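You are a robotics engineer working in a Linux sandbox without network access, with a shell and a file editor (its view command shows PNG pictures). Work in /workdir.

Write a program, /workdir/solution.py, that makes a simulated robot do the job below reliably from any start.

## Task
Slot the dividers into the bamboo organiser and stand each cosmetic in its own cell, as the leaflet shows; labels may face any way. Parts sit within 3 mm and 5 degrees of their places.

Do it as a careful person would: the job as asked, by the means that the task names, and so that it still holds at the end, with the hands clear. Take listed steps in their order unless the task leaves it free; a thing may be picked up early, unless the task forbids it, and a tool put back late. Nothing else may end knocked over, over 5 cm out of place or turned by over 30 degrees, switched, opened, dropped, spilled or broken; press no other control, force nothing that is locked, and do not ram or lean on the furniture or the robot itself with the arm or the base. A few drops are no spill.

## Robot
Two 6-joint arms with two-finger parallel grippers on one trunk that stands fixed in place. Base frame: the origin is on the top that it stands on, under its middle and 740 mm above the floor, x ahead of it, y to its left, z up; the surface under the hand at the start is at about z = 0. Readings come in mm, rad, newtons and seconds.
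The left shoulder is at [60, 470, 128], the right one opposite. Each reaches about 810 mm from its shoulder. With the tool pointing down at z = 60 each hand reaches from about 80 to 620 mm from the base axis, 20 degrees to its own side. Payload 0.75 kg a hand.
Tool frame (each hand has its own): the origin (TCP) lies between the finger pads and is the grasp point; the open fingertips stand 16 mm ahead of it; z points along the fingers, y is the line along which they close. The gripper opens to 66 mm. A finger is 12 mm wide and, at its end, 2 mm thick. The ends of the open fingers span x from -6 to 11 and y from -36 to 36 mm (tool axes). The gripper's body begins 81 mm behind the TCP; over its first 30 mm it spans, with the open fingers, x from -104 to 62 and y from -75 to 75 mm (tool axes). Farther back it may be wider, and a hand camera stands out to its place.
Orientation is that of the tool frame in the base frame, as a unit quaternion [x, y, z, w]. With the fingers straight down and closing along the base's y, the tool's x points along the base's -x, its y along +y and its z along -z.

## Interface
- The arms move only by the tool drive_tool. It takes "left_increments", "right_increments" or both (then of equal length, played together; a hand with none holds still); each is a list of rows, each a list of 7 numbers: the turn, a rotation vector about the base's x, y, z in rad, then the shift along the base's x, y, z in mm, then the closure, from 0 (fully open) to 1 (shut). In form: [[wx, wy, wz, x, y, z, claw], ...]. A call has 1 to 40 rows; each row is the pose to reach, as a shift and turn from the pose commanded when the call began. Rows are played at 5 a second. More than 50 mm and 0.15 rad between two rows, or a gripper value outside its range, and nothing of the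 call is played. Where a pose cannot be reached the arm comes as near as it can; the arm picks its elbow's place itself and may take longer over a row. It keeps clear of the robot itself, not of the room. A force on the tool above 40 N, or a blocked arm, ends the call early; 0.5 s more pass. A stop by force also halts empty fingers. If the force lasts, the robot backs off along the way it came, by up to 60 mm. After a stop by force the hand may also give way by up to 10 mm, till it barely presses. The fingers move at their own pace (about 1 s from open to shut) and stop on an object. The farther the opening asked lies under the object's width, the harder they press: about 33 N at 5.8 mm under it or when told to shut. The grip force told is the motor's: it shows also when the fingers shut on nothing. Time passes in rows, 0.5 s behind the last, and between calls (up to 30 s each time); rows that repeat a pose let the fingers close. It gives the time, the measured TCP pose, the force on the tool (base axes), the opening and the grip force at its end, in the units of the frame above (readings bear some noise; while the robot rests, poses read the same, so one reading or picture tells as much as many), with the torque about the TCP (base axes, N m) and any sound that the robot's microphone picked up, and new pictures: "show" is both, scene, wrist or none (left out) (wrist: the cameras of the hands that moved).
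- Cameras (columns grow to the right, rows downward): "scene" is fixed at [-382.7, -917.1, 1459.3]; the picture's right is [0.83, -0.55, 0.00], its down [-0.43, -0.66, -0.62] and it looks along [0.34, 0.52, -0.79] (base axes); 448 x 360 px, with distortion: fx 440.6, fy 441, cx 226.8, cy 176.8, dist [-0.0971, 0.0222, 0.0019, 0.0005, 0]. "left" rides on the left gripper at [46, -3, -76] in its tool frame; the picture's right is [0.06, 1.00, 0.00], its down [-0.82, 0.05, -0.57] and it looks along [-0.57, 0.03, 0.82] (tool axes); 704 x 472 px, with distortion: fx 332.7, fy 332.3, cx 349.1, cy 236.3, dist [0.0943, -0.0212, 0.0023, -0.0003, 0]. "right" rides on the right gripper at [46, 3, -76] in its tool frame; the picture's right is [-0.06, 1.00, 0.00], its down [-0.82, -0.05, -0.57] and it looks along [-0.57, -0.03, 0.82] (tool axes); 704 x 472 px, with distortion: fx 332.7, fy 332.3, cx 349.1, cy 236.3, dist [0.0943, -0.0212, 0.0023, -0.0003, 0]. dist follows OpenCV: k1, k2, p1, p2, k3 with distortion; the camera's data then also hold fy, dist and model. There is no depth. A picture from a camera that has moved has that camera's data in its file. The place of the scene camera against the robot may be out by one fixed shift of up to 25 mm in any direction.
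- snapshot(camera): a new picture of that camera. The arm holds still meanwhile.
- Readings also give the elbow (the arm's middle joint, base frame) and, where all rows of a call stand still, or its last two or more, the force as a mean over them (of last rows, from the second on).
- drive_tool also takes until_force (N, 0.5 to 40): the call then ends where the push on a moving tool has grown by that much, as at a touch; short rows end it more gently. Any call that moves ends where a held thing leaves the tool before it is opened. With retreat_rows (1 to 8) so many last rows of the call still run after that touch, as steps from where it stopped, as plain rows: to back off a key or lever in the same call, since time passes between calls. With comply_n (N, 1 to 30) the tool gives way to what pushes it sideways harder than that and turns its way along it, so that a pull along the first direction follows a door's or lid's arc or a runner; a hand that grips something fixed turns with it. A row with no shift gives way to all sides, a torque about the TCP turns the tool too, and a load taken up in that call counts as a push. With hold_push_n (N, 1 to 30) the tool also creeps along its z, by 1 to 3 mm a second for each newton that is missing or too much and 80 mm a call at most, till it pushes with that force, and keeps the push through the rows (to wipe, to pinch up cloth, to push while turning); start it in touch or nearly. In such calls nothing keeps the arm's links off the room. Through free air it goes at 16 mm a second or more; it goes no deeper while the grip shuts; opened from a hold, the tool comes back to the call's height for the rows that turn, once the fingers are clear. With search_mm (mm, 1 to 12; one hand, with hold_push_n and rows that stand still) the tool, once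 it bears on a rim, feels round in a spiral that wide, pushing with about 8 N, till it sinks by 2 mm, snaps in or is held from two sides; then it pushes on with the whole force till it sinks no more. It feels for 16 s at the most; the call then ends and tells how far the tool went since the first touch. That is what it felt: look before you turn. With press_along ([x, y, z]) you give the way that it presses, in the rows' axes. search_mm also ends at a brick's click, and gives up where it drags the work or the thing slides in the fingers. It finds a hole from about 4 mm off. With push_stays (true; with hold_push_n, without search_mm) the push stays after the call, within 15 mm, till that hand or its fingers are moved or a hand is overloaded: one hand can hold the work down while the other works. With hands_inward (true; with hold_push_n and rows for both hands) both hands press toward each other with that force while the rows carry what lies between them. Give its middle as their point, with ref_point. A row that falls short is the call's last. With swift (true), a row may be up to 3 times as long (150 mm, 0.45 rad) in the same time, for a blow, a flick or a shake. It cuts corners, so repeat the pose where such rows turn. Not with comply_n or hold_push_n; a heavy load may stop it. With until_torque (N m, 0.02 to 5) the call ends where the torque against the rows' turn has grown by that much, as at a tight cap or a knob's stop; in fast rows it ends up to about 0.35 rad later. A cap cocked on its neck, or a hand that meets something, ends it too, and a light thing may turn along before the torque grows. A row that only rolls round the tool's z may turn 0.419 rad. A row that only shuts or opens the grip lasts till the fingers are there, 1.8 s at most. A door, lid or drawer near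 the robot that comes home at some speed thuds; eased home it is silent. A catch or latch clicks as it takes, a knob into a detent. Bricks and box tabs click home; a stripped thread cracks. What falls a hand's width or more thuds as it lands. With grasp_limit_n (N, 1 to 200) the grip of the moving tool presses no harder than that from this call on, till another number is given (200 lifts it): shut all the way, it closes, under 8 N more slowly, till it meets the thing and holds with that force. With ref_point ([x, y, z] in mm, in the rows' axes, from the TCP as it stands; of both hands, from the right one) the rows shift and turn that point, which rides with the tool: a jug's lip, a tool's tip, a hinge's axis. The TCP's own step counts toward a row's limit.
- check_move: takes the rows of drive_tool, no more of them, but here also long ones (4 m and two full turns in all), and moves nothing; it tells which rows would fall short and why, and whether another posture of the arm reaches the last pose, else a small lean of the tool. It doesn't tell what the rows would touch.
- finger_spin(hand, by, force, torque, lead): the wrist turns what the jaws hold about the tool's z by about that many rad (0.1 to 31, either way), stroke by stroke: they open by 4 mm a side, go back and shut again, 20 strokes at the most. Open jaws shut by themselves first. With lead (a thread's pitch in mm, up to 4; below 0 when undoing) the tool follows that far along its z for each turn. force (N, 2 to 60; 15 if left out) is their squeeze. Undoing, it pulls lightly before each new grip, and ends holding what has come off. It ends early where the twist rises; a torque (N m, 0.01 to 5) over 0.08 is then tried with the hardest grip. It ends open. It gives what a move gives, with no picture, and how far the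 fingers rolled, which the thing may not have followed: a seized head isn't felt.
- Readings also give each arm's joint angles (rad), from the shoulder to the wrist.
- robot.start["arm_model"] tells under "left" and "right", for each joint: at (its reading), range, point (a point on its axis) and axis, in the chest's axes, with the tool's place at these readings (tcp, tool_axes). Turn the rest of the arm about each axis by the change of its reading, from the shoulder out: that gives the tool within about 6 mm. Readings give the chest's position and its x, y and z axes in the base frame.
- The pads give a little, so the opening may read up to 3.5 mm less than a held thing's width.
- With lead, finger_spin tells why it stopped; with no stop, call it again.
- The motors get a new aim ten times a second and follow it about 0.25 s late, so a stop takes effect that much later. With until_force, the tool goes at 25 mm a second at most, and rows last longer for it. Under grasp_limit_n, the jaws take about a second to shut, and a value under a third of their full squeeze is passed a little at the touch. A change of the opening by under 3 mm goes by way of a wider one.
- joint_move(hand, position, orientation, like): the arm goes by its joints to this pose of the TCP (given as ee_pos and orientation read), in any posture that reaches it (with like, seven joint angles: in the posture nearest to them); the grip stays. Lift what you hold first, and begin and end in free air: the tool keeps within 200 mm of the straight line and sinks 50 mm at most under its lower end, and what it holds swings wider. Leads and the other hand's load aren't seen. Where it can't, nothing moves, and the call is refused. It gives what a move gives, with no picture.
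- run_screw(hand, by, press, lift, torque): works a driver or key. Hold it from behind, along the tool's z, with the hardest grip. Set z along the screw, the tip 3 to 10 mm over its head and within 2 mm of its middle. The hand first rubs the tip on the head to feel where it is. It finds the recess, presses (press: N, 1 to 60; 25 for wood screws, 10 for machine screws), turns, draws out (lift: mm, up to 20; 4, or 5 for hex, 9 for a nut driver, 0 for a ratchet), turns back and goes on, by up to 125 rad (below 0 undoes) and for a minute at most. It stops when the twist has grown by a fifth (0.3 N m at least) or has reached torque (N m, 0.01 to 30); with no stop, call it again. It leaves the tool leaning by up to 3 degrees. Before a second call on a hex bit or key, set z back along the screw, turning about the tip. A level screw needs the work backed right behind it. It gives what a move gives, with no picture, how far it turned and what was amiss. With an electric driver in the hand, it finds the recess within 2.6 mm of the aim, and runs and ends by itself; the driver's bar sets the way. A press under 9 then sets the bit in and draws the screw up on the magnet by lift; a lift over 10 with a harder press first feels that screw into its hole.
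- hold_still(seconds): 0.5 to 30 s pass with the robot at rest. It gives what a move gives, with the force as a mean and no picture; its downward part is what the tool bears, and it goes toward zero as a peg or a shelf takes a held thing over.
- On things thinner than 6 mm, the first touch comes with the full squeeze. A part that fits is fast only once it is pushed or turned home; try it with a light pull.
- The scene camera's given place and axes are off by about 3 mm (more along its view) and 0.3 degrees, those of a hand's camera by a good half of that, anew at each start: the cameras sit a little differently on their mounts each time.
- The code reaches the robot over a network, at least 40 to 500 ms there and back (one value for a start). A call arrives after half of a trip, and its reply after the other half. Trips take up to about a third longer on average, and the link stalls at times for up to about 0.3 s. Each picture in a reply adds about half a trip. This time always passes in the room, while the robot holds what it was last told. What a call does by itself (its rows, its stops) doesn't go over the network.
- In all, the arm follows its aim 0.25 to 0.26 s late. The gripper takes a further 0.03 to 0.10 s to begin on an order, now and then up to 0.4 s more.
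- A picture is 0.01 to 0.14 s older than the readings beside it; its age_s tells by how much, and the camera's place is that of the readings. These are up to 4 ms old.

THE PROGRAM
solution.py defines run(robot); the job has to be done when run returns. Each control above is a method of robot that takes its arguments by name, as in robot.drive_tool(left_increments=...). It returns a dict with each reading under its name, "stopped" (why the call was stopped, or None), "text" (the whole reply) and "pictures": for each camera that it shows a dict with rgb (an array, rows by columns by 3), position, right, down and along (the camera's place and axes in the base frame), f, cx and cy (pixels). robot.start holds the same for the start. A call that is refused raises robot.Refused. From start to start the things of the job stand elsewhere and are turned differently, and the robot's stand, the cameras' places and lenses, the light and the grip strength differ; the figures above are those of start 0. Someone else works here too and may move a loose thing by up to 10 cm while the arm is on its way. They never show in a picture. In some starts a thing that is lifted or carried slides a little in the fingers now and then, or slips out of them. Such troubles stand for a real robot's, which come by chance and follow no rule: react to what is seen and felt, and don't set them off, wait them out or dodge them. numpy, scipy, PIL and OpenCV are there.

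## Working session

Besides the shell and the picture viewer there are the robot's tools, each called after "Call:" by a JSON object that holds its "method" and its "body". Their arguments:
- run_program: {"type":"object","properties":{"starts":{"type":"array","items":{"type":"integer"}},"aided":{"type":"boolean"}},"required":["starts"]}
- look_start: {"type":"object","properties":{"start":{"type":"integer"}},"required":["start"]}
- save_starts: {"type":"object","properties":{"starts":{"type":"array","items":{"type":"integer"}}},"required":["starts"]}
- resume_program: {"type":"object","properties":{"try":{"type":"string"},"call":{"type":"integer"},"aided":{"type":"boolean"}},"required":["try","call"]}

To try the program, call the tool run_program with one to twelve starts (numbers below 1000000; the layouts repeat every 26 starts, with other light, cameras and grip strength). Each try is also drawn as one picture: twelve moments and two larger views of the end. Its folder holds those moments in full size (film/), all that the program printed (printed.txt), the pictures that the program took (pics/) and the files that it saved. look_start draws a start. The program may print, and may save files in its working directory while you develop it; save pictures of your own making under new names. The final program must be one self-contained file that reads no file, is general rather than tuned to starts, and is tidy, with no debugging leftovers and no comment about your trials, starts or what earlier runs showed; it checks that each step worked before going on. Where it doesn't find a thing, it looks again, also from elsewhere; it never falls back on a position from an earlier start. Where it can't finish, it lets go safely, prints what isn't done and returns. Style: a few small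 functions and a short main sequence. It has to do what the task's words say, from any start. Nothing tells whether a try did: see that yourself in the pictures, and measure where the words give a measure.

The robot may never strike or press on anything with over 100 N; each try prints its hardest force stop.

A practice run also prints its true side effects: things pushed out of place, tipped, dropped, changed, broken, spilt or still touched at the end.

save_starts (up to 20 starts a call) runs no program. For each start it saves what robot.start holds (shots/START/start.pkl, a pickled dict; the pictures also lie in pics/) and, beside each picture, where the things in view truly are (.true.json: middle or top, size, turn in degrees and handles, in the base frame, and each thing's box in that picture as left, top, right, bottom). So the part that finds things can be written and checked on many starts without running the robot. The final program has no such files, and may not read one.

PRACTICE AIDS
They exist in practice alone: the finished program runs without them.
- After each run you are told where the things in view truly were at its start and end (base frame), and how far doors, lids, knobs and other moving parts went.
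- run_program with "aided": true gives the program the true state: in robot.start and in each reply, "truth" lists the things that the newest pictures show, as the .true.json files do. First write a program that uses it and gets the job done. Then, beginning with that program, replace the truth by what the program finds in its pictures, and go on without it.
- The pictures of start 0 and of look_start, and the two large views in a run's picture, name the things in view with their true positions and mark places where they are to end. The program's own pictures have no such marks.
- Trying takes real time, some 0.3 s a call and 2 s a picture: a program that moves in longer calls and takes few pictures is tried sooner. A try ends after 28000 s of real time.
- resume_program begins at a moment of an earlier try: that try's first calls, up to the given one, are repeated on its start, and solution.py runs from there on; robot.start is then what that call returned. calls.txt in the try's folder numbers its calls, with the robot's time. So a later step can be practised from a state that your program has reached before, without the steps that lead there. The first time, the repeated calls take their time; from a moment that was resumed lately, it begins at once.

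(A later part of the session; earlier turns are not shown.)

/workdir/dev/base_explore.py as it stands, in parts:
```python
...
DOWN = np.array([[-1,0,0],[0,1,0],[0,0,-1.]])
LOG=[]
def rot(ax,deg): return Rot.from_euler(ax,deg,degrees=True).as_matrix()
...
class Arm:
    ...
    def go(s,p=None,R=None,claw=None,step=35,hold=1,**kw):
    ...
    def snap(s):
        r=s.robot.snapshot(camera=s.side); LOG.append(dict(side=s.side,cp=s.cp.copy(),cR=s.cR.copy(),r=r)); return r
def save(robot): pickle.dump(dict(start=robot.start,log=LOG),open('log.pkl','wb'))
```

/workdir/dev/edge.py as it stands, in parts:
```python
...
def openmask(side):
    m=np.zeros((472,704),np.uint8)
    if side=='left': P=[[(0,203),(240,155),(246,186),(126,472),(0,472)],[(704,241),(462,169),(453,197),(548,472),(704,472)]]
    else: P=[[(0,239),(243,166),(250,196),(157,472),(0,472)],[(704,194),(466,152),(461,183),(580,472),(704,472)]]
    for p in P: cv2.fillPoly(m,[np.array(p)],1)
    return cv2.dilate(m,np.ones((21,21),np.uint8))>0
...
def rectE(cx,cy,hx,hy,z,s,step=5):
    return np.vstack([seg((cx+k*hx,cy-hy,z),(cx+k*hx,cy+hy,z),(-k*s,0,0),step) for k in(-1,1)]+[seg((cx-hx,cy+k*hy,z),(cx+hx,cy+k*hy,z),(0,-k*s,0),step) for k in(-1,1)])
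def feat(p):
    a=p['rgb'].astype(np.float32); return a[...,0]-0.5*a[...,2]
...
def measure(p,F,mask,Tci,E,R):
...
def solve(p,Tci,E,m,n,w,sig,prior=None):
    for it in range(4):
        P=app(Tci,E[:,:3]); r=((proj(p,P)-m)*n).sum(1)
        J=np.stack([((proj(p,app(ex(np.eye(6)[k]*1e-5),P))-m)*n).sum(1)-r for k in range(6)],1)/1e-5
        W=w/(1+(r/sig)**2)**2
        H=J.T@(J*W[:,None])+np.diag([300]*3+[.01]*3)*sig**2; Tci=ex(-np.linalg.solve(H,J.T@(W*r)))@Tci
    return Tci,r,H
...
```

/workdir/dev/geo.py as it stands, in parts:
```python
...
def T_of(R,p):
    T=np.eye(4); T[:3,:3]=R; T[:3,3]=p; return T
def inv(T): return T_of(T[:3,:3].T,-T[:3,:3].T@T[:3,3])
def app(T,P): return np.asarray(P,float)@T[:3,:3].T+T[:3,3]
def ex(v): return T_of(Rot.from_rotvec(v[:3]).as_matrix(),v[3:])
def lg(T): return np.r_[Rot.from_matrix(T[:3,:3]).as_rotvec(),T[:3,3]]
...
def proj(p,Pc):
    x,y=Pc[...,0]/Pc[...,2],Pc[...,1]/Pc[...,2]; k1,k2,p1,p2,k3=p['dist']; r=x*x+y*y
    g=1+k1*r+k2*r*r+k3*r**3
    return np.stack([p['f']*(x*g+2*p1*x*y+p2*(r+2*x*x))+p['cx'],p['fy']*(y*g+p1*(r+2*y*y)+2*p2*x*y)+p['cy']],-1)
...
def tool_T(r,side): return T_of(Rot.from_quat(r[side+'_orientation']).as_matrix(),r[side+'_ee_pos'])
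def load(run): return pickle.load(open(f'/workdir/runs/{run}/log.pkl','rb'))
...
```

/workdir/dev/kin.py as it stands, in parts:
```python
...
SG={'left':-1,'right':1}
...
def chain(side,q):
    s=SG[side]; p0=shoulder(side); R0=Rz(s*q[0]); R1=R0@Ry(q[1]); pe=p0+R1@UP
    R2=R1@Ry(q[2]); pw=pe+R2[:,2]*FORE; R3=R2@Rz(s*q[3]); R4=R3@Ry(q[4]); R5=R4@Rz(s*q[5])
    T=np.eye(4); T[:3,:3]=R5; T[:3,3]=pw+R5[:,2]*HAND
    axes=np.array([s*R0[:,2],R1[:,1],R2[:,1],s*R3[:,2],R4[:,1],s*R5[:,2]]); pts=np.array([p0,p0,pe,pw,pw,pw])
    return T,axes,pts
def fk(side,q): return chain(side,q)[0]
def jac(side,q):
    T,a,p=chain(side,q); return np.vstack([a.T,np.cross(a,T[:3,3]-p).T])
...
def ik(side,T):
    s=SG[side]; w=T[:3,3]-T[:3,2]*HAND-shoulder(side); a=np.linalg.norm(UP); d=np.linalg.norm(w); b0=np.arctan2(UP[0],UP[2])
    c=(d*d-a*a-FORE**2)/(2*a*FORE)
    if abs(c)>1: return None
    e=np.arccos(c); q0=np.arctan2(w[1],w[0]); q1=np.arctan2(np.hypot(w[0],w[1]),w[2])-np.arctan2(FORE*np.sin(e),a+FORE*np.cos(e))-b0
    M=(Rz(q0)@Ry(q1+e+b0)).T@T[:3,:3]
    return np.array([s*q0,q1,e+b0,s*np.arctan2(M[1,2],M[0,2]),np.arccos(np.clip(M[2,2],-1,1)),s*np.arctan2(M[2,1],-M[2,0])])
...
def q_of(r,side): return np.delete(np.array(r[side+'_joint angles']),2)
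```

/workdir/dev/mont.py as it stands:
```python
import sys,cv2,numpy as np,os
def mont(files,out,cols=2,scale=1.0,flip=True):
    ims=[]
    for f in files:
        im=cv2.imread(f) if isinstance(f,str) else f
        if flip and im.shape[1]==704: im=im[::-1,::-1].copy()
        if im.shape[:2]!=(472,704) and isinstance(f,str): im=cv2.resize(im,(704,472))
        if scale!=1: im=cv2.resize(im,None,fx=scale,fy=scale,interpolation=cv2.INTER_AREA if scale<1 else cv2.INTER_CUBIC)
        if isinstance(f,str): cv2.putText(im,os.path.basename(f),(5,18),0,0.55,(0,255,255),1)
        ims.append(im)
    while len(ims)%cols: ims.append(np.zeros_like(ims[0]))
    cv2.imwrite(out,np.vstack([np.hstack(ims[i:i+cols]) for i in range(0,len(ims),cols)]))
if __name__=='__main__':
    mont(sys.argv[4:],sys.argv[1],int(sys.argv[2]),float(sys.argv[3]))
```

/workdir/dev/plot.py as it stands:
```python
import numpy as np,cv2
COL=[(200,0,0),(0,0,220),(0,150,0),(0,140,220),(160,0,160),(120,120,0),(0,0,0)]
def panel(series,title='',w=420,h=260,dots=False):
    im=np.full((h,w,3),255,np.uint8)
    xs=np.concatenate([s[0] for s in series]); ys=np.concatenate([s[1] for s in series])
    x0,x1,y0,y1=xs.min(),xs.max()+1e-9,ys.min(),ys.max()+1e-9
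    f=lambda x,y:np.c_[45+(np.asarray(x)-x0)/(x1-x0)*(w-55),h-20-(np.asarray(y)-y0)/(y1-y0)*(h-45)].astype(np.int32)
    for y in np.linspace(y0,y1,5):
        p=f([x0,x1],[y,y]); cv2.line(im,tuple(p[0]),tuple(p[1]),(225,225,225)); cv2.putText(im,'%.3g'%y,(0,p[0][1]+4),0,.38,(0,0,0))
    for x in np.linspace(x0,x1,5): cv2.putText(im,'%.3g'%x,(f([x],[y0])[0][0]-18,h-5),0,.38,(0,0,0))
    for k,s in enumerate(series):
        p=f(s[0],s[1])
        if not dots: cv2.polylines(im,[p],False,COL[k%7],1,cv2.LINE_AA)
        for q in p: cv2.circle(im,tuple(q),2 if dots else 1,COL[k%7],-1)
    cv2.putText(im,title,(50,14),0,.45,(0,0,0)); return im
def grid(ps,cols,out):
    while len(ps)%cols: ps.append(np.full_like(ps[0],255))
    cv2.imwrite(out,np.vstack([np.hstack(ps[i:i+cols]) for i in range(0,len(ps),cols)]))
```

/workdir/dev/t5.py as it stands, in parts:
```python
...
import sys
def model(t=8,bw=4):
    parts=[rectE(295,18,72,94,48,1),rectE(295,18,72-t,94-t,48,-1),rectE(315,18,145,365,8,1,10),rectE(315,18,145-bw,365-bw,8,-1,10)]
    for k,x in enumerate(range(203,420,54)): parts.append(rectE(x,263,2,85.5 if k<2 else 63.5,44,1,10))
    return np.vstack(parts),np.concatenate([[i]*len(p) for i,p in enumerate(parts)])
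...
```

View /workdir/v/a.png

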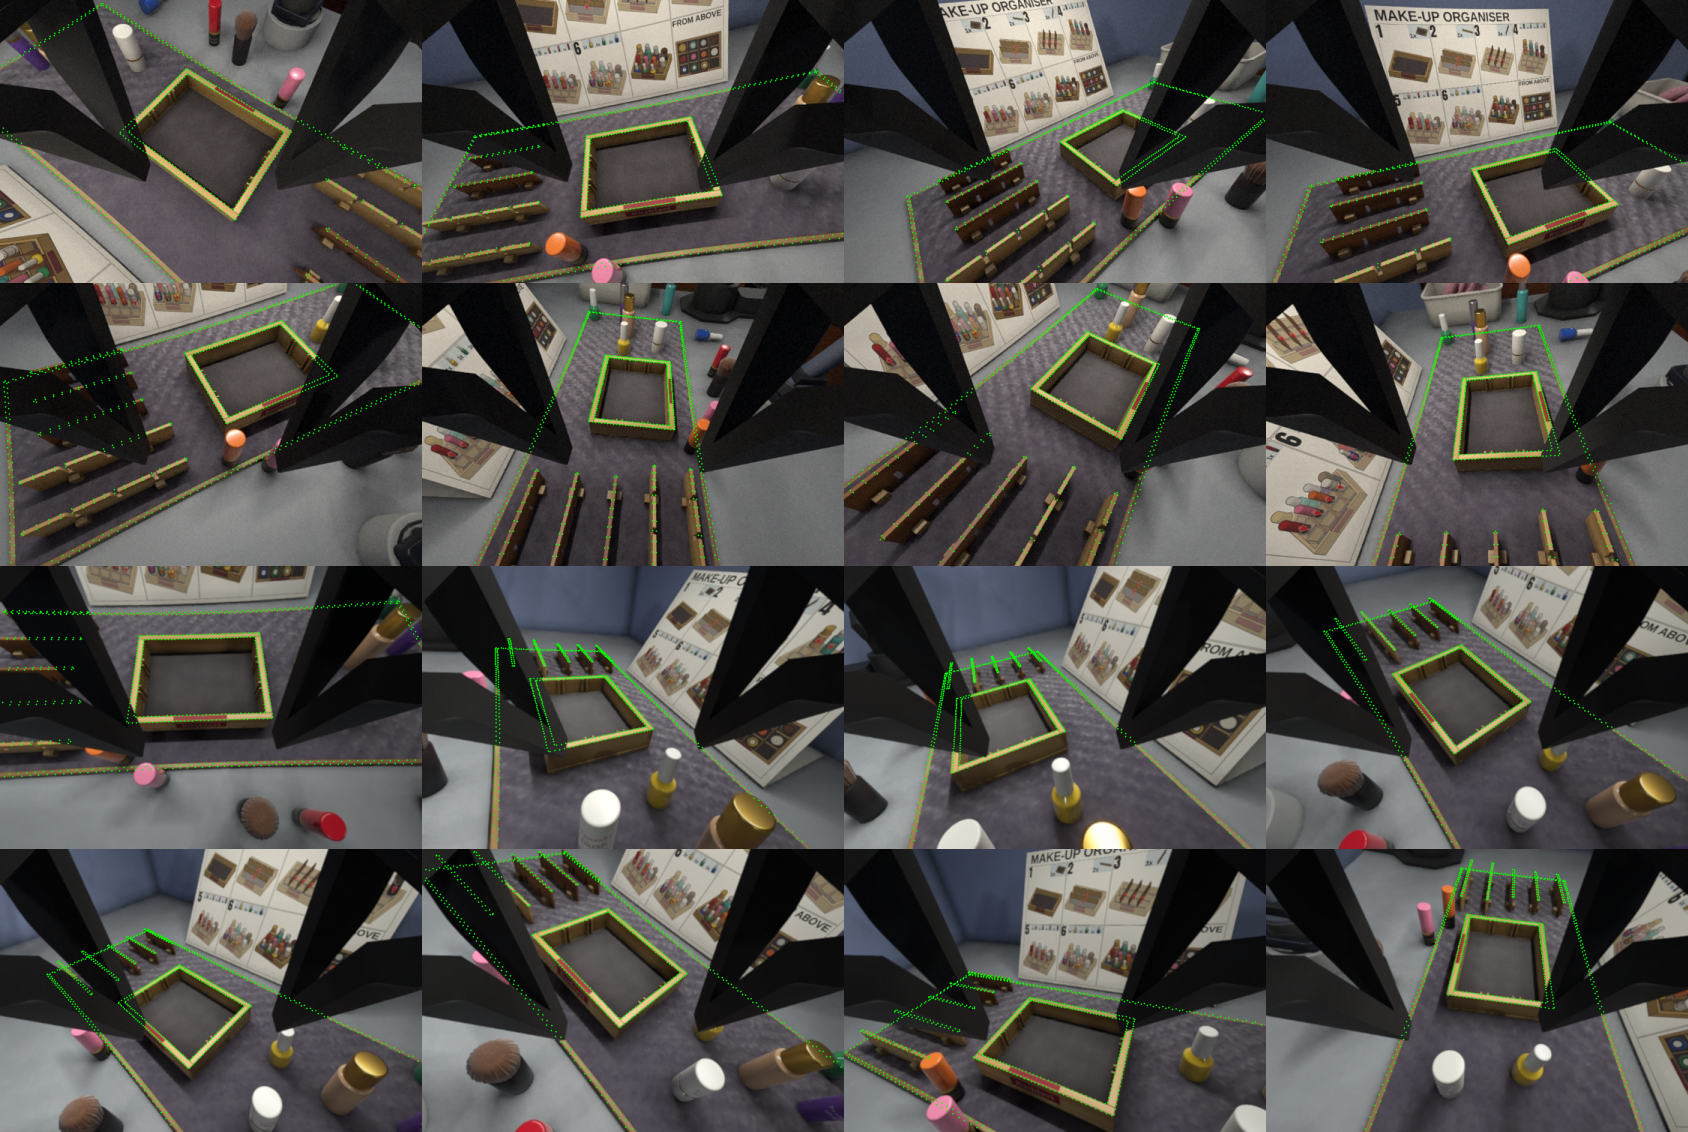

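```bash
cd /workdir; sed -i 's/def model(t=8,bw=4)/def model(t=8,bw=5)/' dev/t5.py; cd dev; python3 t5.py | awk 'NR%6==0'; cat > t6.py <<'EOF'
from geo import *
from kin import *
from scipy.optimize import least_squares
np.set_printoptions(precision=2,suppress=True,linewidth=200)
res=pickle.load(open('fits.pkl','rb'))
def grav(side,q):
    T,a,p=chain(side,q); pe,pw=p[2],p[3]
    ms=[(0.8,(p[1]+pe)/2,1),(0.9,(pe+pw)/2,3),(0.9,pw+T[:3,2]*90,5)]
    return np.array([sum(m*9.81e-3*a[j]@np.cross(c-p[j],[0,0,-1]) for m,c,k in ms if j<=k) for j in range(6)])
for run in ['005_start0','005_start12']:
  for side in SG:
    D=[e for e in res if e['run']==run and e['side']==side and e['good']>0.72]
    M=[inv(tool_T(e['r'],side))@e['T0'] for e in D]; M=ex(np.mean([lg(m) for m in M],0))
    Q=[]
    for e in D:
        q=q_of(e['r'],side); Tt=e['T0']@inv(M)
        for it in range(3):
            T=fk(side,q); J=jac(side,q); W=np.diag([300]*3+[1]*3)
            err=np.r_[Rot.from_matrix(Tt[:3,:3]@T[:3,:3].T).as_rotvec(),Tt[:3,3]-T[:3,3]]
            q=q+np.linalg.solve(J.T@W@W@J+np.eye(6)*100,J.T@W@W@err)
        Q.append(q)
    G=[grav(side,q) for q in Q]
    def f(x,mode):
        out=[]
        for e,q,g in zip(D,Q,G):
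            dq=x[:6]+(x[12:18]*g if mode>0 else 0)+(x[18:24]*np.sign(g) if mode>1 else 0)
            d=lg(inv(fk(side,q+dq)@M@ex(x[6:12]))@e['T']); out.append(d*([250]*3+[1]*3))
        return np.r_[np.concatenate(out),x[6:9]/0.003*.3,x[9:12]/1.5*.3,x[12:]*3]
    for mode in range(3):
        s=least_squares(f,np.zeros(24),args=(mode,),loss='soft_l1',x_scale=[.01]*9+[1]*3+[.01]*12); r=s.fun[:6*len(D)].reshape(-1,6)
        print(run,side,len(D),mode,'rms deg',np.degrees(r[:,:3].std(0)/250),'mm',r[:,3:].std(0),'off',np.degrees(s.x[:6]),'mount',np.degrees(s.x[6:9]),s.x[9:12],'\n      sag',np.degrees(s.x[12:18]),'bl',np.degrees(s.x[18:]))
    print('G',np.mean(G,0),np.std(G,0))
EOF
python3 t6.py
```

```text
left rot [-0.28 -1.15 -0.27] pos [ 2.35 -0.4  -6.4 ] 389 387 0.18 [ 0.17 -0.14 -0.14  0.43  0.15]
left rot [-0.18  0.37  1.  ] pos [-1.46  1.13 -4.37] 363 304 0.17 [-0.   -0.13 -0.63  0.64  0.  ]
right rot [-1.5   0.99 -5.29] pos [-4.12  3.74 -0.43] 451 394 0.33 [0.2  0.07 0.51 0.68 0.  ]
right rot [ 2.77  0.47 -3.22] pos [-3.92  7.95 -3.18] 569 530 0.35 [ 0.35  0.01 -0.06  0.45  0.5 ]
right rot [-1.7   0.97 -5.08] pos [-3.74  3.9  -0.79] 397 354 0.33 [0.18 0.1  0.32 0.86 0.  ]
left rot [-3.36  2.21 -3.69] pos [-1.72 -0.65 -4.57] 368 338 0.21 [ 0.04 -0.09 -0.02  0.73 -0.18]
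left rot [-2.91 -0.11 -3.48] pos [-0.16 -5.34 -3.32] 446 419 0.25 [ 0.07 -0.19 -0.27  0.44  0.25]
left rot [-0.14  0.48 -6.19] pos [-1.7  -1.3  -1.31] 420 391 0.21 [ 0.02 -0.17 -0.04  0.33  0.06]
right rot [ 0.13  1.2  -0.83] pos [-0.37  0.39 -3.6 ] 545 494 0.38 [ 0.28  0.23 -0.13  0.67  0.49]
right rot [ 0.18  0.46 -1.3 ] pos [-1.78 -1.72 -0.65] 403 366 0.16 [0.11 0.04 0.05 0.99 0.  ]
005_start0 left 16 0 rms deg [0.1  0.15 0.1 ] mm [0.85 0.69 0.52] off [ 0.29 -0.38  0.08 -0.61 -0.42 -0.13] mount [-0.13 -0.11 -0.07] [-0.2  -0.26 -3.53] 
      sag [0. 0. 0. 0. 0. 0.] bl [0. 0. 0. 0. 0. 0.]
005_start0 left 16 1 rms deg [0.08 0.15 0.11] mm [0.83 0.62 0.43] off [ 0.3  -0.33  2.36 -0.6  -0.43 -0.12] mount [-0.14 -0.12 -0.08] [-0.18 -0.37 -3.45] 
      sag [ 0.   -0.01 -0.58  0.35  0.78  0.  ] bl [0. 0. 0. 0. 0. 0.]
005_start0 left 16 2 rms deg [0.08 0.15 0.1 ] mm [0.84 0.63 0.43] off [ 0.3  -0.34  2.22 -0.6  -0.42 -0.12] mount [-0.14 -0.11 -0.08] [-0.15 -0.38 -3.43] 
      sag [-0.   -0.01 -0.54  0.77  0.67  0.  ] bl [ 0.    0.    0.   -0.07  0.01 -0.  ]
G [ 0.    5.78  3.96 -0.04  0.04  0.  ] [0.   2.21 0.13 0.14 0.1  0.  ]
005_start0 right 16 0 rms deg [0.08 0.14 0.06] mm [1.01 1.18 0.82] off [ 0.97  0.27 -0.24 -3.16  0.03 -2.97] mount [0.28 0.06 0.05] [-0.51  2.95 -3.09] 
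      sag [0. 0. 0. 0. 0. 0.] bl [0. 0. 0. 0. 0. 0.]
005_start0 right 16 1 rms deg [0.09 0.15 0.06] mm [1.   1.11 0.75] off [ 0.97  0.22 -2.96 -3.18  0.09 -2.96] mount [0.29 0.08 0.06] [-0.47  2.91 -3.02] 
      sag [ 0.    0.01  0.67 -0.1  -0.49  0.  ] bl [0. 0. 0. 0. 0. 0.]
005_start0 right 16 2 rms deg [0.08 0.15 0.06] mm [1.   1.11 0.75] off [ 0.97  0.22 -2.94 -3.18  0.08 -2.96] mount [0.29 0.08 0.06] [-0.47  2.92 -3.02] 
      sag [-0.    0.01  0.67 -0.09 -0.53  0.  ] bl [-0.    0.    0.    0.    0.01  0.  ]
G [ 0.    5.71  4.   -0.01  0.08 -0.  ] [0.   1.51 0.11 0.14 0.09 0.  ]
005_start12 left 16 0 rms deg [0.11 0.19 0.11] mm [1.11 0.73 0.55] off [-1.6  -0.33 -0.01  3.48  0.98  2.54] mount [ 0.03  0.03 -0.01] [ 1.99 -0.48  0.72] 
      sag [0. 0. 0. 0. 0. 0.] bl [0. 0. 0. 0. 0. 0.]
005_start12 left 16 1 rms deg [0.12 0.18 0.11] mm [1.11 0.64 0.51] off [-1.59 -0.26  2.4   3.48  0.92  2.55] mount [ 0.04  0.01 -0.01] [ 2.01 -0.44  0.52] 
      sag [ 0.   -0.01 -0.6  -0.11  0.49  0.  ] bl [0. 0. 0. 0. 0. 0.]
005_start12 left 16 2 rms deg [0.12 0.17 0.11] mm [1.11 0.64 0.52] off [-1.59 -0.26  2.38  3.48  0.93  2.55] mount [ 0.04  0.02 -0.01] [ 2.04 -0.44  0.5 ] 
      sag [-0.   -0.01 -0.59 -0.05 -0.15  0.  ] bl [ 0.   -0.    0.   -0.01  0.08  0.01]
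G [ 0.    5.8   3.96 -0.04  0.04 -0.  ] [0.   2.21 0.12 0.14 0.1  0.  ]
005_start12 right 16 0 rms deg [0.09 0.17 0.11] mm [0.99 1.06 0.99] off [-0.07  0.16 -0.09 -0.2   0.51 -1.37] mount [-0.19  0.04  0.02] [ 0.57 -1.12 -1.72] 
      sag [0. 0. 0. 0. 0. 0.] bl [0. 0. 0. 0. 0. 0.]
005_start12 right 16 1 rms deg [0.1  0.17 0.1 ] mm [0.99 0.99 0.94] off [-0.05 -0.04 -3.29 -0.23  0.63 -1.35] mount [-0.18  0.08  0.05] [ 0.59 -1.21 -1.53] 
      sag [ 0.    0.03  0.79  0.   -0.59  0.  ] bl [0. 0. 0. 0. 0. 0.]
005_start12 right 16 2 rms deg [0.1  0.16 0.1 ] mm [1.   0.99 0.94] off [-0.05 -0.05 -3.36 -0.22  0.64 -1.35] mount [-0.18  0.08  0.05] [ 0.59 -1.29 -1.47] 
      sag [-0.    0.04  0.8   0.17 -0.6   0.  ] bl [-0.    0.   -0.   -0.03  0.    0.02]
G [ 0.    5.69  4.   -0.01  0.08  0.  ] [0.   1.5  0.11 0.14 0.09 0.  ]
```

```bash
cd /workdir/dev; cat > t7.py <<'EOF'
from edge import *
from kin import *
from scipy.optimize import least_squares
from scipy.sparse import lil_matrix
np.set_printoptions(precision=2,suppress=True,linewidth=200)
res=pickle.load(open('fits.pkl','rb'))
names=['ox','oy','t','ztop','mx','my','mhx','mhy','bw','mz','dx','dy','dz','dt']
g0=np.array([72,94,8,48,315,18,145,365,5.5,8,203,263,44,2.])
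def model(g):
    ox,oy,t,zt,mx,my,mhx,mhy,bw,mz,dx,dy,dz,dt=g
    def R(cx,cy,hx,hy,z,s,st,h0):
        E=rectE(0,0,h0[0],h0[1],0,s,st); E[:,:3]=E[:,:3]*[hx/h0[0],hy/h0[1],0]+[cx,cy,z]; return E
    parts=[R(295,18,ox,oy,zt,1,5,(72,94)),R(295,18,ox-t,oy-t,zt,-1,5,(64,86)),R(mx,my,mhx,mhy,mz,1,10,(145,365)),R(mx,my,mhx-bw,mhy-bw,mz,-1,10,(140,360))]
    for k in range(5): parts.append(R(dx+54*k,dy,dt,85.5 if k<2 else 63.5,dz,1,10,(2,85.5 if k<2 else 63.5)))
    return np.vstack(parts)
for run in ['005_start0','005_start12']:
  for side in SG:
    D=[e for e in res if e['run']==run and e['side']==side and e['good']>0.72]
    E=model(g0); obs=[]
    for e in D:
        ok,m,n,b=measure(e['p'],feat(e['p']),openmask(side),inv(e['T']),E,2.5); obs.append((ok,m[ok],n[ok],np.minimum(b[ok]/25,1)))
    M=ex(np.mean([lg(inv(tool_T(e['r'],side))@e['T0']) for e in D],0))
    Q=[q_of(e['r'],side) for e in D]; dT=[inv(fk(side,q)@M)@e['T0'] for q,e in zip(Q,D)]
    ng=len(g0); gs=np.array([.01,.01,1,.01,1,1,1,1,2,1,1,1,1,1])
    def f(x):
        E=model(g0+x[18:18+ng]); out=[]; V=x[18+ng:].reshape(-1,6)
        for e,q,o,v,d in zip(D,Q,obs,V,dT):
            p=dict(e['p']); p['f']*=1+x[12]; p['fy']*=1+x[12]+x[17]; p['cx']+=x[13]; p['cy']+=x[14]; p['dist']=p['dist']+[x[15],x[16],0,0,0]
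            T=fk(side,q+x[:6]+v)@M@d@ex(x[6:12]); r=((proj(p,app(inv(T),E[o[0],:3]))-o[1])*o[2]).sum(1)
            out.append(o[3]*np.sign(r)*np.sqrt(np.log1p((r/.5)**2))*.5/.6)
        return np.r_[np.concatenate(out),x[6:9]/0.005,x[9:12]/3,x[18:18+ng]/gs,V.ravel()/0.002]
    N=18+ng+6*len(D); x=np.zeros(N)
    def f0(y):
        return np.concatenate([lg(inv(fk(side,q+y[:6])@M@d@ex(y[6:]))@e['T'])*([250]*3+[1]*3) for e,q,d in zip(D,Q,dT)]+[y[6:9]*100,y[9:]*.2])
    x[:12]=least_squares(f0,np.zeros(12)).x
    s=least_squares(f,x,x_scale='jac',max_nfev=25); x=s.x
    print(run,side,'off',np.degrees(x[:6]),'mount',np.degrees(x[6:9]),x[9:12],'f%%,cx,cy,k1,k2,asp',x[12:18]*[100,1,1,100,100,100])
    print('   ',dict(zip(names,np.round(g0+x[18:18+ng],2).tolist())))
    print('    joint resid mrad',x[18+ng:].reshape(-1,6).std(0)*1e3)
EOF
time python3 t7.py
```

```text
005_start0 left off [ 0.19 -0.16  0.1  -0.51 -0.47 -0.2 ] mount [-0.14 -0.14 -0.1 ] [ 0.09  0.76 -3.5 ] f%%,cx,cy,k1,k2,asp [-0.24  0.11  0.04  0.08 -0.04 -0.07]
    {'ox': 71.99, 'oy': 94.0, 't': 8.01, 'ztop': 48.0, 'mx': 314.96, 'my': 17.84, 'mhx': 144.32, 'mhy': 364.77, 'bw': 5.17, 'mz': 7.38, 'dx': 202.98, 'dy': 263.47, 'dz': 44.11, 'dt': 2.09}
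    joint resid mrad [0.43 0.46 0.61 0.47 0.39 0.58]
005_start0 right off [ 0.92  0.23 -0.03 -2.94 -0.15 -3.  ] mount [0.11 0.02 0.02] [-1.75  3.19 -2.49] f%%,cx,cy,k1,k2,asp [ 0.17 -0.9  -0.03  0.03  0.1   0.06]
    {'ox': 72.0, 'oy': 94.0, 't': 8.29, 'ztop': 48.0, 'mx': 314.97, 'my': 17.8, 'mhx': 144.34, 'mhy': 364.72, 'bw': 5.59, 'mz': 7.47, 'dx': 203.07, 'dy': 261.63, 'dz': 43.9, 'dt': 2.74}
    joint resid mrad [1.31 1.03 1.02 0.33 0.82 0.86]
005_start12 left off [-1.69 -0.21 -0.22  3.54  1.23  2.49] mount [ 0.03 -0.04 -0.07] [ 2.5  -0.77  1.86] f%%,cx,cy,k1,k2,asp [-0.25  0.12 -0.08  0.07  0.03  0.05]
    {'ox': 71.99, 'oy': 94.0, 't': 7.77, 'ztop': 48.0, 'mx': 314.98, 'my': 17.73, 'mhx': 144.4, 'mhy': 365.16, 'bw': 5.07, 'mz': 7.43, 'dx': 202.87, 'dy': 263.74, 'dz': 44.38, 'dt': 2.0}
    joint resid mrad [1.05 0.77 0.99 0.99 0.95 1.14]
005_start12 right off [-0.14  0.05 -0.03 -0.    0.51 -1.45] mount [-0.22 -0.01 -0.01] [ 0.03 -1.23 -0.55] f%%,cx,cy,k1,k2,asp [ 0.06 -0.66  0.04  0.06  0.08  0.02]
    {'ox': 72.0, 'oy': 94.0, 't': 8.13, 'ztop': 48.0, 'mx': 314.93, 'my': 17.9, 'mhx': 144.51, 'mhy': 364.82, 'bw': 5.6, 'mz': 7.4, 'dx': 203.0, 'dy': 261.7, 'dz': 43.93, 'dt': 2.58}
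    joint resid mrad [0.52 0.48 0.43 0.56 0.32 0.53]
real	0m44.698s
user	1m3.915s
sys	0m0.160s
```

```bash
cd /workdir/dev; cat > t8.py <<'EOF'
from geo import *
from kin import *
from plot import *
from scipy.optimize import least_squares
np.set_printoptions(precision=2,suppress=True,linewidth=200)
def grav(side,q):
    T,a,p=chain(side,q); pe,pw=p[2],p[3]
    ms=[(0.8,(p[1]+pe)/2,1),(0.9,(pe+pw)/2,3),(0.9,pw+T[:3,2]*90,5)]
    return np.array([sum(m*9.81e-3*a[j]@np.cross(c-p[j],[0,0,-1]) for m,c,k in ms if j<=k) for j in range(6)])
ps=[]
for run in ['005_start0','005_start12']:
  d=load(run)
  for side in SG:
    L=[e for e in d['log'] if e['side']==side]; T0=tool_T(d['start'],side)
    def data(x):
        out=[];prev=None;pl=None
        for e in L:
            T=T_of(e['cR']@Rot.from_rotvec(x[:3]).as_matrix(),e['cp']+x[3:6]); qc=ik(side,T)
            if prev is None: pl=qc.copy()
            else:
                w=Rot.from_matrix(T[:3,:3]@prev[:3,:3].T).as_rotvec()
                dl=x[6:12]+x[12:18]*abs(grav(side,qc))
                for t in np.linspace(0,1,6)[1:]:
                    q=ik(side,T_of(Rot.from_rotvec(w*t).as_matrix()@prev[:3,:3],prev[:3,3]+t*(T[:3,3]-prev[:3,3])))
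                    if q is not None: pl=np.clip(pl,q-dl,q+dl)
            prev=T; qm=q_of(e['r'],side)
            out.append((qm-pl-x[18:24]*grav(side,qc),qm-qc,grav(side,qc),qm))
        return np.array(out)[1:]
    def f(x):
        o=data(x); r=np.array([jac(side,q)@e*([200]*3+[1]*3) for e,_,_,q in o]); w=np.where(np.arange(len(r))<47,.5,1)[:,None]
        return np.r_[(r*w).ravel(),x[12:24]*100]
    x=np.zeros(24); x[6:12]=[.005,.014,.005,.003,.003,.005]
    s=least_squares(f,x,x_scale=[.01]*3+[3]*3+[.003]*18,max_nfev=8,loss='soft_l1'); x=s.x
    R0=T0[:3,:3]@Rot.from_rotvec(x[:3]).as_matrix()
    print(run,side,'init',np.degrees(Rot.from_matrix(R0@np.diag([-1,1,-1])).as_rotvec()),x[3:6],'d0',x[6:12]*1e3,'d1',x[12:18]*1e3,'sag',x[18:]*1e3)
    o=data(x); r=np.array([jac(side,q)@e for e,_,_,q in o]); print('   rms stair',np.degrees(r[:47,:3].std(0)),r[:47,3:].std(0),'tour',np.degrees(r[48:,:3].std(0)),r[48:,3:].std(0))
    for j in range(6): ps.append(panel([(o[48:,2,j] if j in(1,) else o[48:,3,j],o[48:,1,j]*1e3),(o[:47,2,j] if j in(1,) else o[:47,3,j],o[:47,1,j]*1e3)],f'{side} j{j}',280,220,True))
grid(ps,6,'../v/a.png')
EOF
time python3 t8.py
```

```text
005_start0 left init [-0.09  0.01 -0.39] [-0.84  1.12 10.04] d0 [ 5.55 -0.29  8.17  2.21  0.88  5.21] d1 [-0.    1.56 -0.29  2.02  0.81  0.  ] sag [-0.    2.57  2.62  6.78  4.3   0.  ]
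   rms stair [0.18 0.19 0.12] [0.67 0.9  1.21] tour [0.15 0.11 0.15] [1.21 1.4  1.41]
005_start0 right init [-0.04  0.24  0.28] [-0.99 -1.03  6.48] d0 [4.38 1.21 8.15 1.71 1.53 4.72] d1 [ 0.    1.18 -0.66  0.12  1.52 -0.  ] sag [-0.    2.89  1.73  4.02  3.31  0.  ]
   rms stair [0.24 0.18 0.09] [0.64 0.65 1.71] tour [0.14 0.11 0.17] [1.36 0.98 1.16]
005_start12 left init [-0.02  0.05 -0.39] [-0.49  1.02  9.11] d0 [ 4.65 10.84  4.95  2.11  1.23  5.71] d1 [ 0.    0.08  0.95 -0.   -0.1  -0.  ] sag [ 0.    2.81  1.83 -0.06  0.    0.  ]
   rms stair [0.2  0.15 0.15] [0.76 0.81 1.03] tour [0.19 0.18 0.17] [1.08 0.78 1.18]
005_start12 right init [0.   0.23 0.43] [-1.09 -2.17  7.16] d0 [ 4.18 12.12  5.15  1.28  0.75  5.34] d1 [ 0.   -0.13  0.7  -0.14  0.09 -0.  ] sag [ 0.    2.68  1.41 -0.14  0.25  0.  ]
   rms stair [0.2  0.17 0.11] [0.76 0.92 1.23] tour [0.15 0.12 0.15] [1.06 1.14 1.26]
real	0m55.470s
user	0m57.671s
sys	0m0.184s
```

View /workdir/v/a.png

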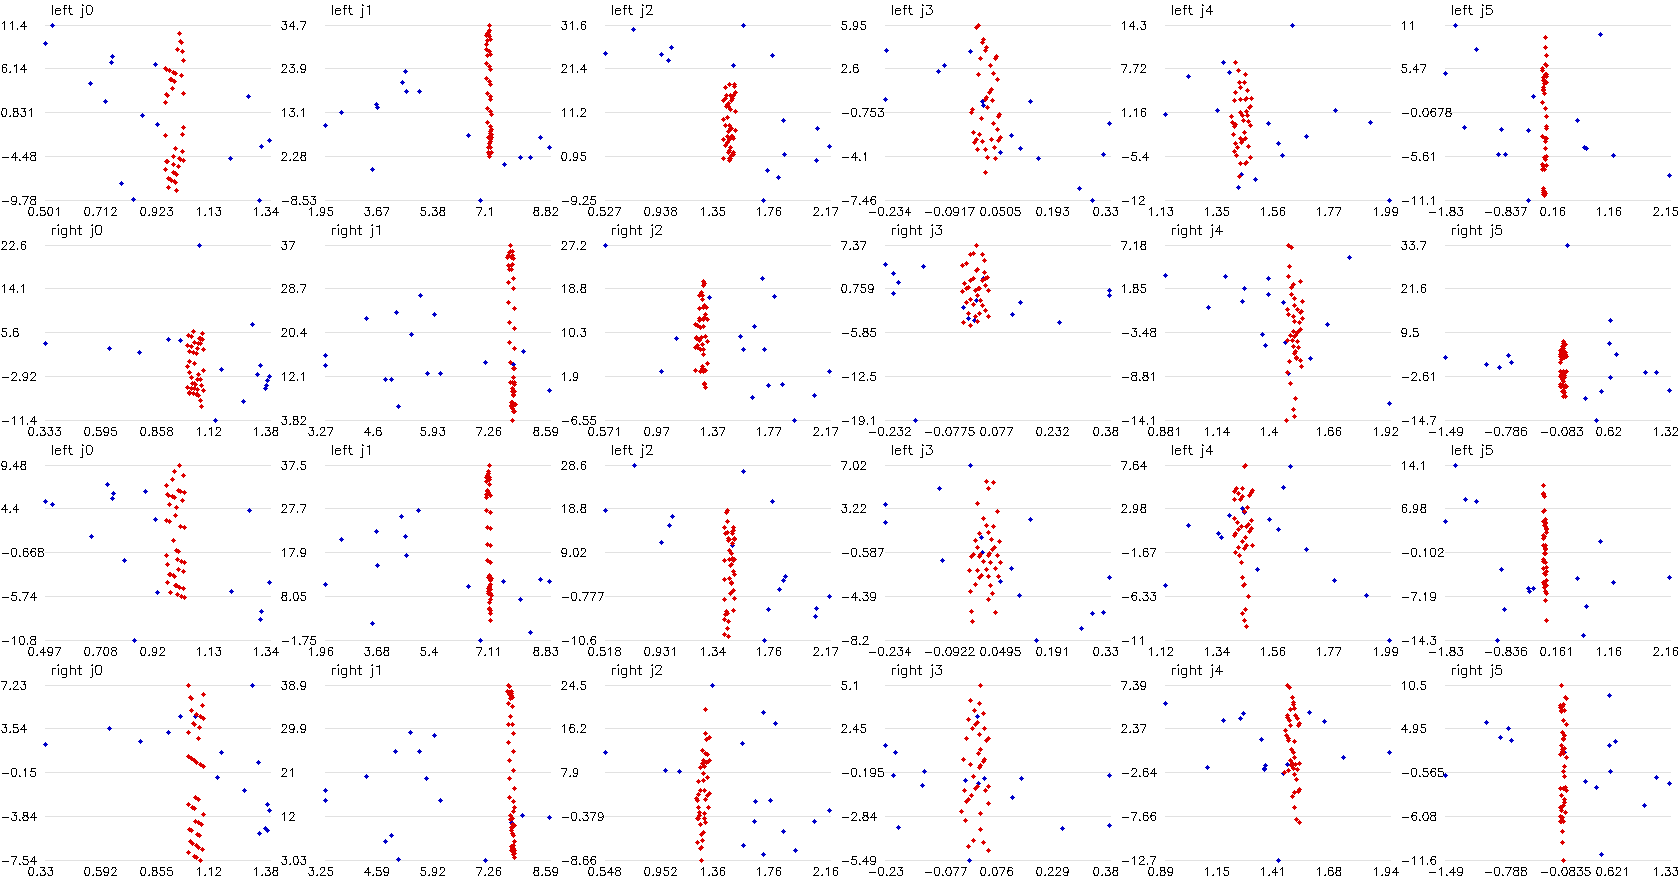

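```bash
cd /workdir; cat dev/kin.py dev/base_explore.py > solution.py; cat >> solution.py <<'EOF'
import io,contextlib
def still(A,t):
    r=A.robot.hold_still(seconds=t); LOG.append(dict(side=A.side,cp=A.cp.copy(),cR=A.cR.copy(),r=r,tag='still'))
def run(robot):
  with contextlib.redirect_stdout(io.StringIO()):
    L,R=Arm(robot,'left'),Arm(robot,'right')
    try:
        R.go([300,-300,260],DOWN)
        L.go([295,40,130],rot('z',-90)@DOWN)
        L.go([295,40,100])
        for k in range(8): still(L,0.5)
        for k in range(10): L.go(hold=0)
        for k in range(6): L.go(hold=5)
        for k in range(4): still(L,3)
        for k in range(20): L.go(L.cp-[0,0,1],hold=0)
        for k in range(12): L.go(L.cp-[0,0.3,0],hold=0)
        L.go([317,-25,80],show='wrist')
        L.go([317,-50,75],rot('z',-90)@rot('y',15)@DOWN,show='wrist')
        L.go([300,-20,80],rot('z',-70)@DOWN,show='wrist')
        L.go([280,150,200],rot('z',-90)@DOWN)
        L.go([280,110,170],DOWN)
        R.go([280,-130,250],rot('z',90)@rot('y',-35)@DOWN,show='wrist')
        R.go([340,-110,200],rot('z',100)@rot('y',-45)@DOWN,show='wrist')
        L.go([280,110,170],rot('z',-45)@DOWN); R.snap()
        L.go([280,110,170],rot('z',-90)@DOWN); R.snap()
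        L.go(claw=0.7,hold=4); R.snap()
        R.go([280,-130,250],rot('z',90)@rot('y',-35)@DOWN,show='wrist')
        L.go(claw=0,hold=4); R.snap()
        L.go([280,110,170],rot('z',-135)@DOWN); R.snap()
    finally: save(robot)
EOF
```

```text
(no output)
```

Call:
{"method": "run_program", "body": {"starts": [12]}}

```text
start 12: the program ran to its end; ended at 115 s after 81 calls; force stops 0; side effects: none; picture: runs/006_start12/film.png
truly, at the start (base frame, mm): long divider middle [203.0, 263.0, 26.0], turned -90.0 degrees; long divider middle [257.0, 263.0, 26.0], turned -90.0 degrees; short divider middle [311.0, 263.0, 26.0], turned -90.0 degrees; short divider middle [365.0, 263.0, 26.0], turned -90.0 degrees; short divider middle [419.0, 263.0, 26.0], turned -90.0 degrees; primer bottle middle [115.0, -321.0, 50.0], turned -157.0 degrees; face mist middle [127.0, 70.0, 54.0], turned -127.0 degrees; lip gloss middle [347.0, -297.0, 57.0], turned -90.0 degrees; kabuki brush middle [412.0, 150.0, 54.0], turned -179.0 degrees; red lipstick middle [417.0, -38.0, 46.0], turned 123.0 degrees; pink lipstick middle [575.0, -248.0, 38.0], turned 127.0 degrees; orange lipstick middle [394.0, -237.0, 46.0], turned -146.0 degrees; blush stick middle [438.0, -292.0, 43.0], turned -32.0 degrees; blue nail varnish middle [314.0, -158.0, 45.0], turned -45.0 degrees; green nail varnish middle [183.0, -218.0, 45.0], turned -40.0 degrees; yellow nail varnish middle [272.0, -287.0, 45.0], turned -105.0 degrees
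truly, at the end (base frame, mm): long divider middle [203.0, 263.0, 26.0], turned -90.0 degrees; long divider middle [257.0, 263.0, 26.0], turned -90.0 degrees; short divider middle [311.0, 263.0, 26.0], turned -90.0 degrees; short divider middle [365.0, 263.0, 26.0], turned -90.0 degrees; short divider middle [419.0, 263.0, 26.0], turned -90.0 degrees; primer bottle middle [115.0, -321.0, 50.0], turned -157.0 degrees; face mist middle [127.0, 70.0, 54.0], turned -127.0 degrees; lip gloss middle [347.0, -297.0, 57.0], turned -90.0 degrees; kabuki brush middle [412.0, 150.0, 54.0], turned -179.0 degrees; red lipstick middle [417.0, -38.0, 46.0], turned 123.0 degrees; pink lipstick middle [575.0, -248.0, 38.0], turned 127.0 degrees; orange lipstick middle [394.0, -237.0, 46.0], turned -146.0 degrees; blush stick middle [438.0, -292.0, 43.0], turned -32.0 degrees; blue nail varnish middle [314.0, -158.0, 45.0], turned -45.0 degrees; green nail varnish middle [183.0, -218.0, 45.0], turned -40.0 degrees; yellow nail varnish middle [272.0, -287.0, 45.0], turned -105.0 degrees
```

```bash
cd /workdir/dev; cat > t9.py <<'EOF'
from geo import *
from kin import *
from mont import mont
np.set_printoptions(precision=1,suppress=True,linewidth=200)
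d=load('006_start12'); L=d['log'][2:64]; q0=q_of(L[0]['r'],'left')
for e in L[:-1]:
    r=e['r']; print(e.get('tag','     '),r['clock'],np.array(r['left_ee_pos'])-e['cp'],np.round((q_of(r,'left')-q0)*1e3).astype(int),r['left_force'])
ims=[p['rgb'][:,:,::-1].copy() for e in d['log'] for p in e['r'].get('pictures',{}).values()]
mont(ims[:3],'../v/a.png',2,1.2); mont([np.uint8(255*(i/255)**.7) for i in ims[3:]],'../v/b.png',3,0.8)
EOF
python3 t9.py
```

```text
      6.9 [1.4 2.3 3.8] [0 0 0 0 0 0] [1.4, -1.5, 3.1]
still 8.2 [1.2 2.4 3.5] [0 0 2 0 0 0] [0.7, -1.5, 3.0]
still 9.4 [0.8 2.5 3.1] [2 0 2 0 0 0] [2.2, -0.8, 3.3]
still 10.7 [0.7 2.5 2.8] [2 2 2 0 0 0] [1.0, -0.7, 3.3]
still 11.9 [0.5 2.6 2.6] [ 2  2  4  0  0 -2] [0.7, -0.6, 2.6]
still 13.2 [0.5 2.7 2.3] [ 2  2  4  0  0 -2] [0.8, -0.7, 2.5]
still 14.4 [0.4 2.7 2. ] [ 2  2  4  0  0 -2] [0.4, 0.5, 3.2]
still 15.7 [0.2 2.8 1.8] [ 2  2  4  0  0 -2] [1.1, -0.1, 2.3]
still 16.9 [0.3 2.7 1.6] [ 2  2  5  0  0 -2] [-0.1, -0.4, 2.4]
      17.8 [0.3 2.7 1.4] [ 2  2  5  0  0 -2] [0.2, 0.5, 2.1]
      18.8 [0.2 2.8 1.3] [ 2  2  5  0  0 -2] [0.3, 0.0, 1.6]
      19.7 [0.1 2.8 1.1] [ 2  3  5  0  0 -2] [0.5, 0.8, 1.4]
      20.7 [0.  3.1 1.2] [ 2  3  5  0  0 -2] [0.2, 0.8, 2.4]
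      21.6 [0.  3.1 1. ] [ 3  3  5  0  0 -2] [1.4, 0.5, 1.5]
      22.6 [-0.1  3.2  0.9] [ 3  3  7  0  0 -2] [-0.2, 0.5, 1.2]
      23.5 [-0.2  3.2  0.8] [ 3  3  7  0  0 -2] [0.4, 0.7, 1.0]
      24.4 [-0.2  3.2  0.7] [ 3  3  7  0  0 -2] [-0.9, 0.4, 1.2]
      25.4 [-0.3  3.2  0.5] [ 3  3  7  0  0 -2] [0.5, 0.2, 1.0]
      26.3 [-0.3  3.2  0.3] [ 3  3  7  0  0 -2] [-1.2, 1.3, 1.1]
      28.3 [-0.5  3.2  0.1] [ 3  3  7  0  0 -2] [-0.1, 0.9, 1.8]
      30.2 [-0.8  3.1  0. ] [ 3  3  7  0  0 -2] [-0.4, 1.2, 1.2]
      32.1 [-0.8  3.1 -0.1] [ 3  5  7  0  0 -2] [0.1, 0.3, 2.0]
      34.1 [-0.9  3.1 -0.3] [ 3  5  7  0  0 -2] [-0.4, 1.3, 0.6]
      36.0 [-1.   3.1 -0.5] [ 3  5  9  0  0 -2] [0.0, 0.7, 0.8]
      38.0 [-1.   2.9 -0.8] [ 3  5  9  0 -1 -2] [-0.6, 0.7, -0.6]
still 41.7 [-1.1  2.9 -1. ] [ 3  5  9  0 -1 -2] [-0.7, 0.0, 0.5]
still 45.5 [-1.2  2.9 -1.3] [ 5  5  9  0 -1 -2] [-0.6, 0.6, 1.8]
still 49.2 [-1.5  3.2 -1.3] [ 5  5  9  0 -1 -4] [-0.6, 0.6, 0.7]
still 53.0 [-1.6  3.2 -1.5] [ 5  7  9  0 -1 -4] [-0.1, 0.2, 0.4]
      53.9 [-1.6  3.2 -0.5] [ 5  7  9  0 -1 -4] [-0.4, 1.1, 0.1]
      54.9 [-1.6  3.2  0.4] [ 5  7  9  0 -1 -4] [-0.8, 0.6, 0.7]
      55.8 [-1.   2.5  1.3] [ 5  7  9  0 -5 -4] [0.6, 0.2, 0.9]
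      56.7 [-0.9  2.2  2.2] [ 5  7  9  0 -7 -4] [0.2, 0.5, 2.4]
      57.7 [-0.5  1.9  2.9] [ 5  7  9  0 -8 -4] [-0.5, 2.1, 0.8]
      58.6 [-0.7  1.5  2.8] [  5   9   9   0 -10  -4] [-0.9, 2.1, 1.4]
      59.6 [0.  0.9 3.6] [  5   9   9   0 -15  -4] [0.2, 0.7, 2.5]
      60.5 [0.  0.8 3.7] [  5  10  12   0 -21  -4] [1.2, -2.9, 3.6]
      61.5 [-0.1  0.9  4.5] [  5  10  12   0 -21  -4] [0.6, -1.8, 3.1]
      62.4 [0.  0.9 3.7] [  5  10  19   0 -28  -4] [1.0, -1.9, 3.5]
      63.3 [-0.1  1.   4.4] [  5  10  19   0 -28  -4] [0.4, -1.6, 3.0]
      64.3 [-0.3  1.4  4.2] [  5  12  19   0 -28  -4] [-1.1, 0.0, 2.8]
      65.2 [0.  0.6 4.3] [  5  14  19   0 -31  -4] [0.1, -1.2, 2.2]
      66.2 [-0.1  0.6  5. ] [  5  14  21   0 -31  -4] [0.2, 0.1, 2.5]
      67.1 [0.1 0.5 5.3] [  5  14  23   0 -35  -4] [0.8, -1.3, 3.3]
      68.0 [0.2 0.2 5. ] [  5  16  25   0 -40  -4] [0.8, -1.7, 2.9]
      69.0 [0.1 0.4 5.5] [  5  16  26   0 -40  -4] [0.3, -0.5, 3.1]
      69.9 [0.1 0.2 5.6] [  5  17  28   0 -45  -4] [0.6, -1.7, 2.6]
      70.9 [-0.2  0.5  4.8] [  5  17  33   0 -49  -4] [1.1, -1.9, 2.9]
      71.8 [0.  0.6 5.3] [  5  19  33   0 -50  -4] [0.1, -0.1, 3.2]
      72.8 [-0.1  0.9  5. ] [  5  19  33   0 -50  -4] [1.2, 0.1, 2.6]
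      73.7 [-0.3  1.3  4. ] [  5  21  33   0 -50  -4] [-0.4, 3.0, 1.6]
      74.7 [-0.4  1.6  3.7] [  5  21  33   0 -50  -4] [-2.2, 2.9, 0.3]
      75.6 [-0.4  1.9  3.6] [  5  23  35   0 -50  -4] [-0.8, 2.5, 0.8]
      76.5 [-0.4  2.4  3.2] [  5  23  35   0 -50  -4] [-0.3, 1.2, 2.0]
      77.5 [-0.4  2.6  2.1] [  5  24  35   0 -50  -4] [-2.9, 4.9, 0.8]
      78.4 [-0.4  2.8  2. ] [  5  24  35   0 -50  -4] [-3.2, 5.6, 0.8]
      79.4 [-0.5  3.1  1.9] [  5  24  33   0 -50  -4] [-2.0, 4.8, -0.6]
      80.3 [-0.4  3.3  1.7] [  5  24  33   0 -50  -4] [-2.1, 3.1, 1.5]
      81.3 [-0.4  3.5  1.6] [  5  26  33   0 -52  -4] [-2.0, 3.4, 1.7]
      82.2 [-0.8  3.8  1.6] [  5  26  33   0 -52  -4] [-1.8, 3.1, 2.0]
      83.2 [-0.8  4.1  1.5] [  5  26  33   0 -52  -4] [-1.5, 2.6, 0.5]
```

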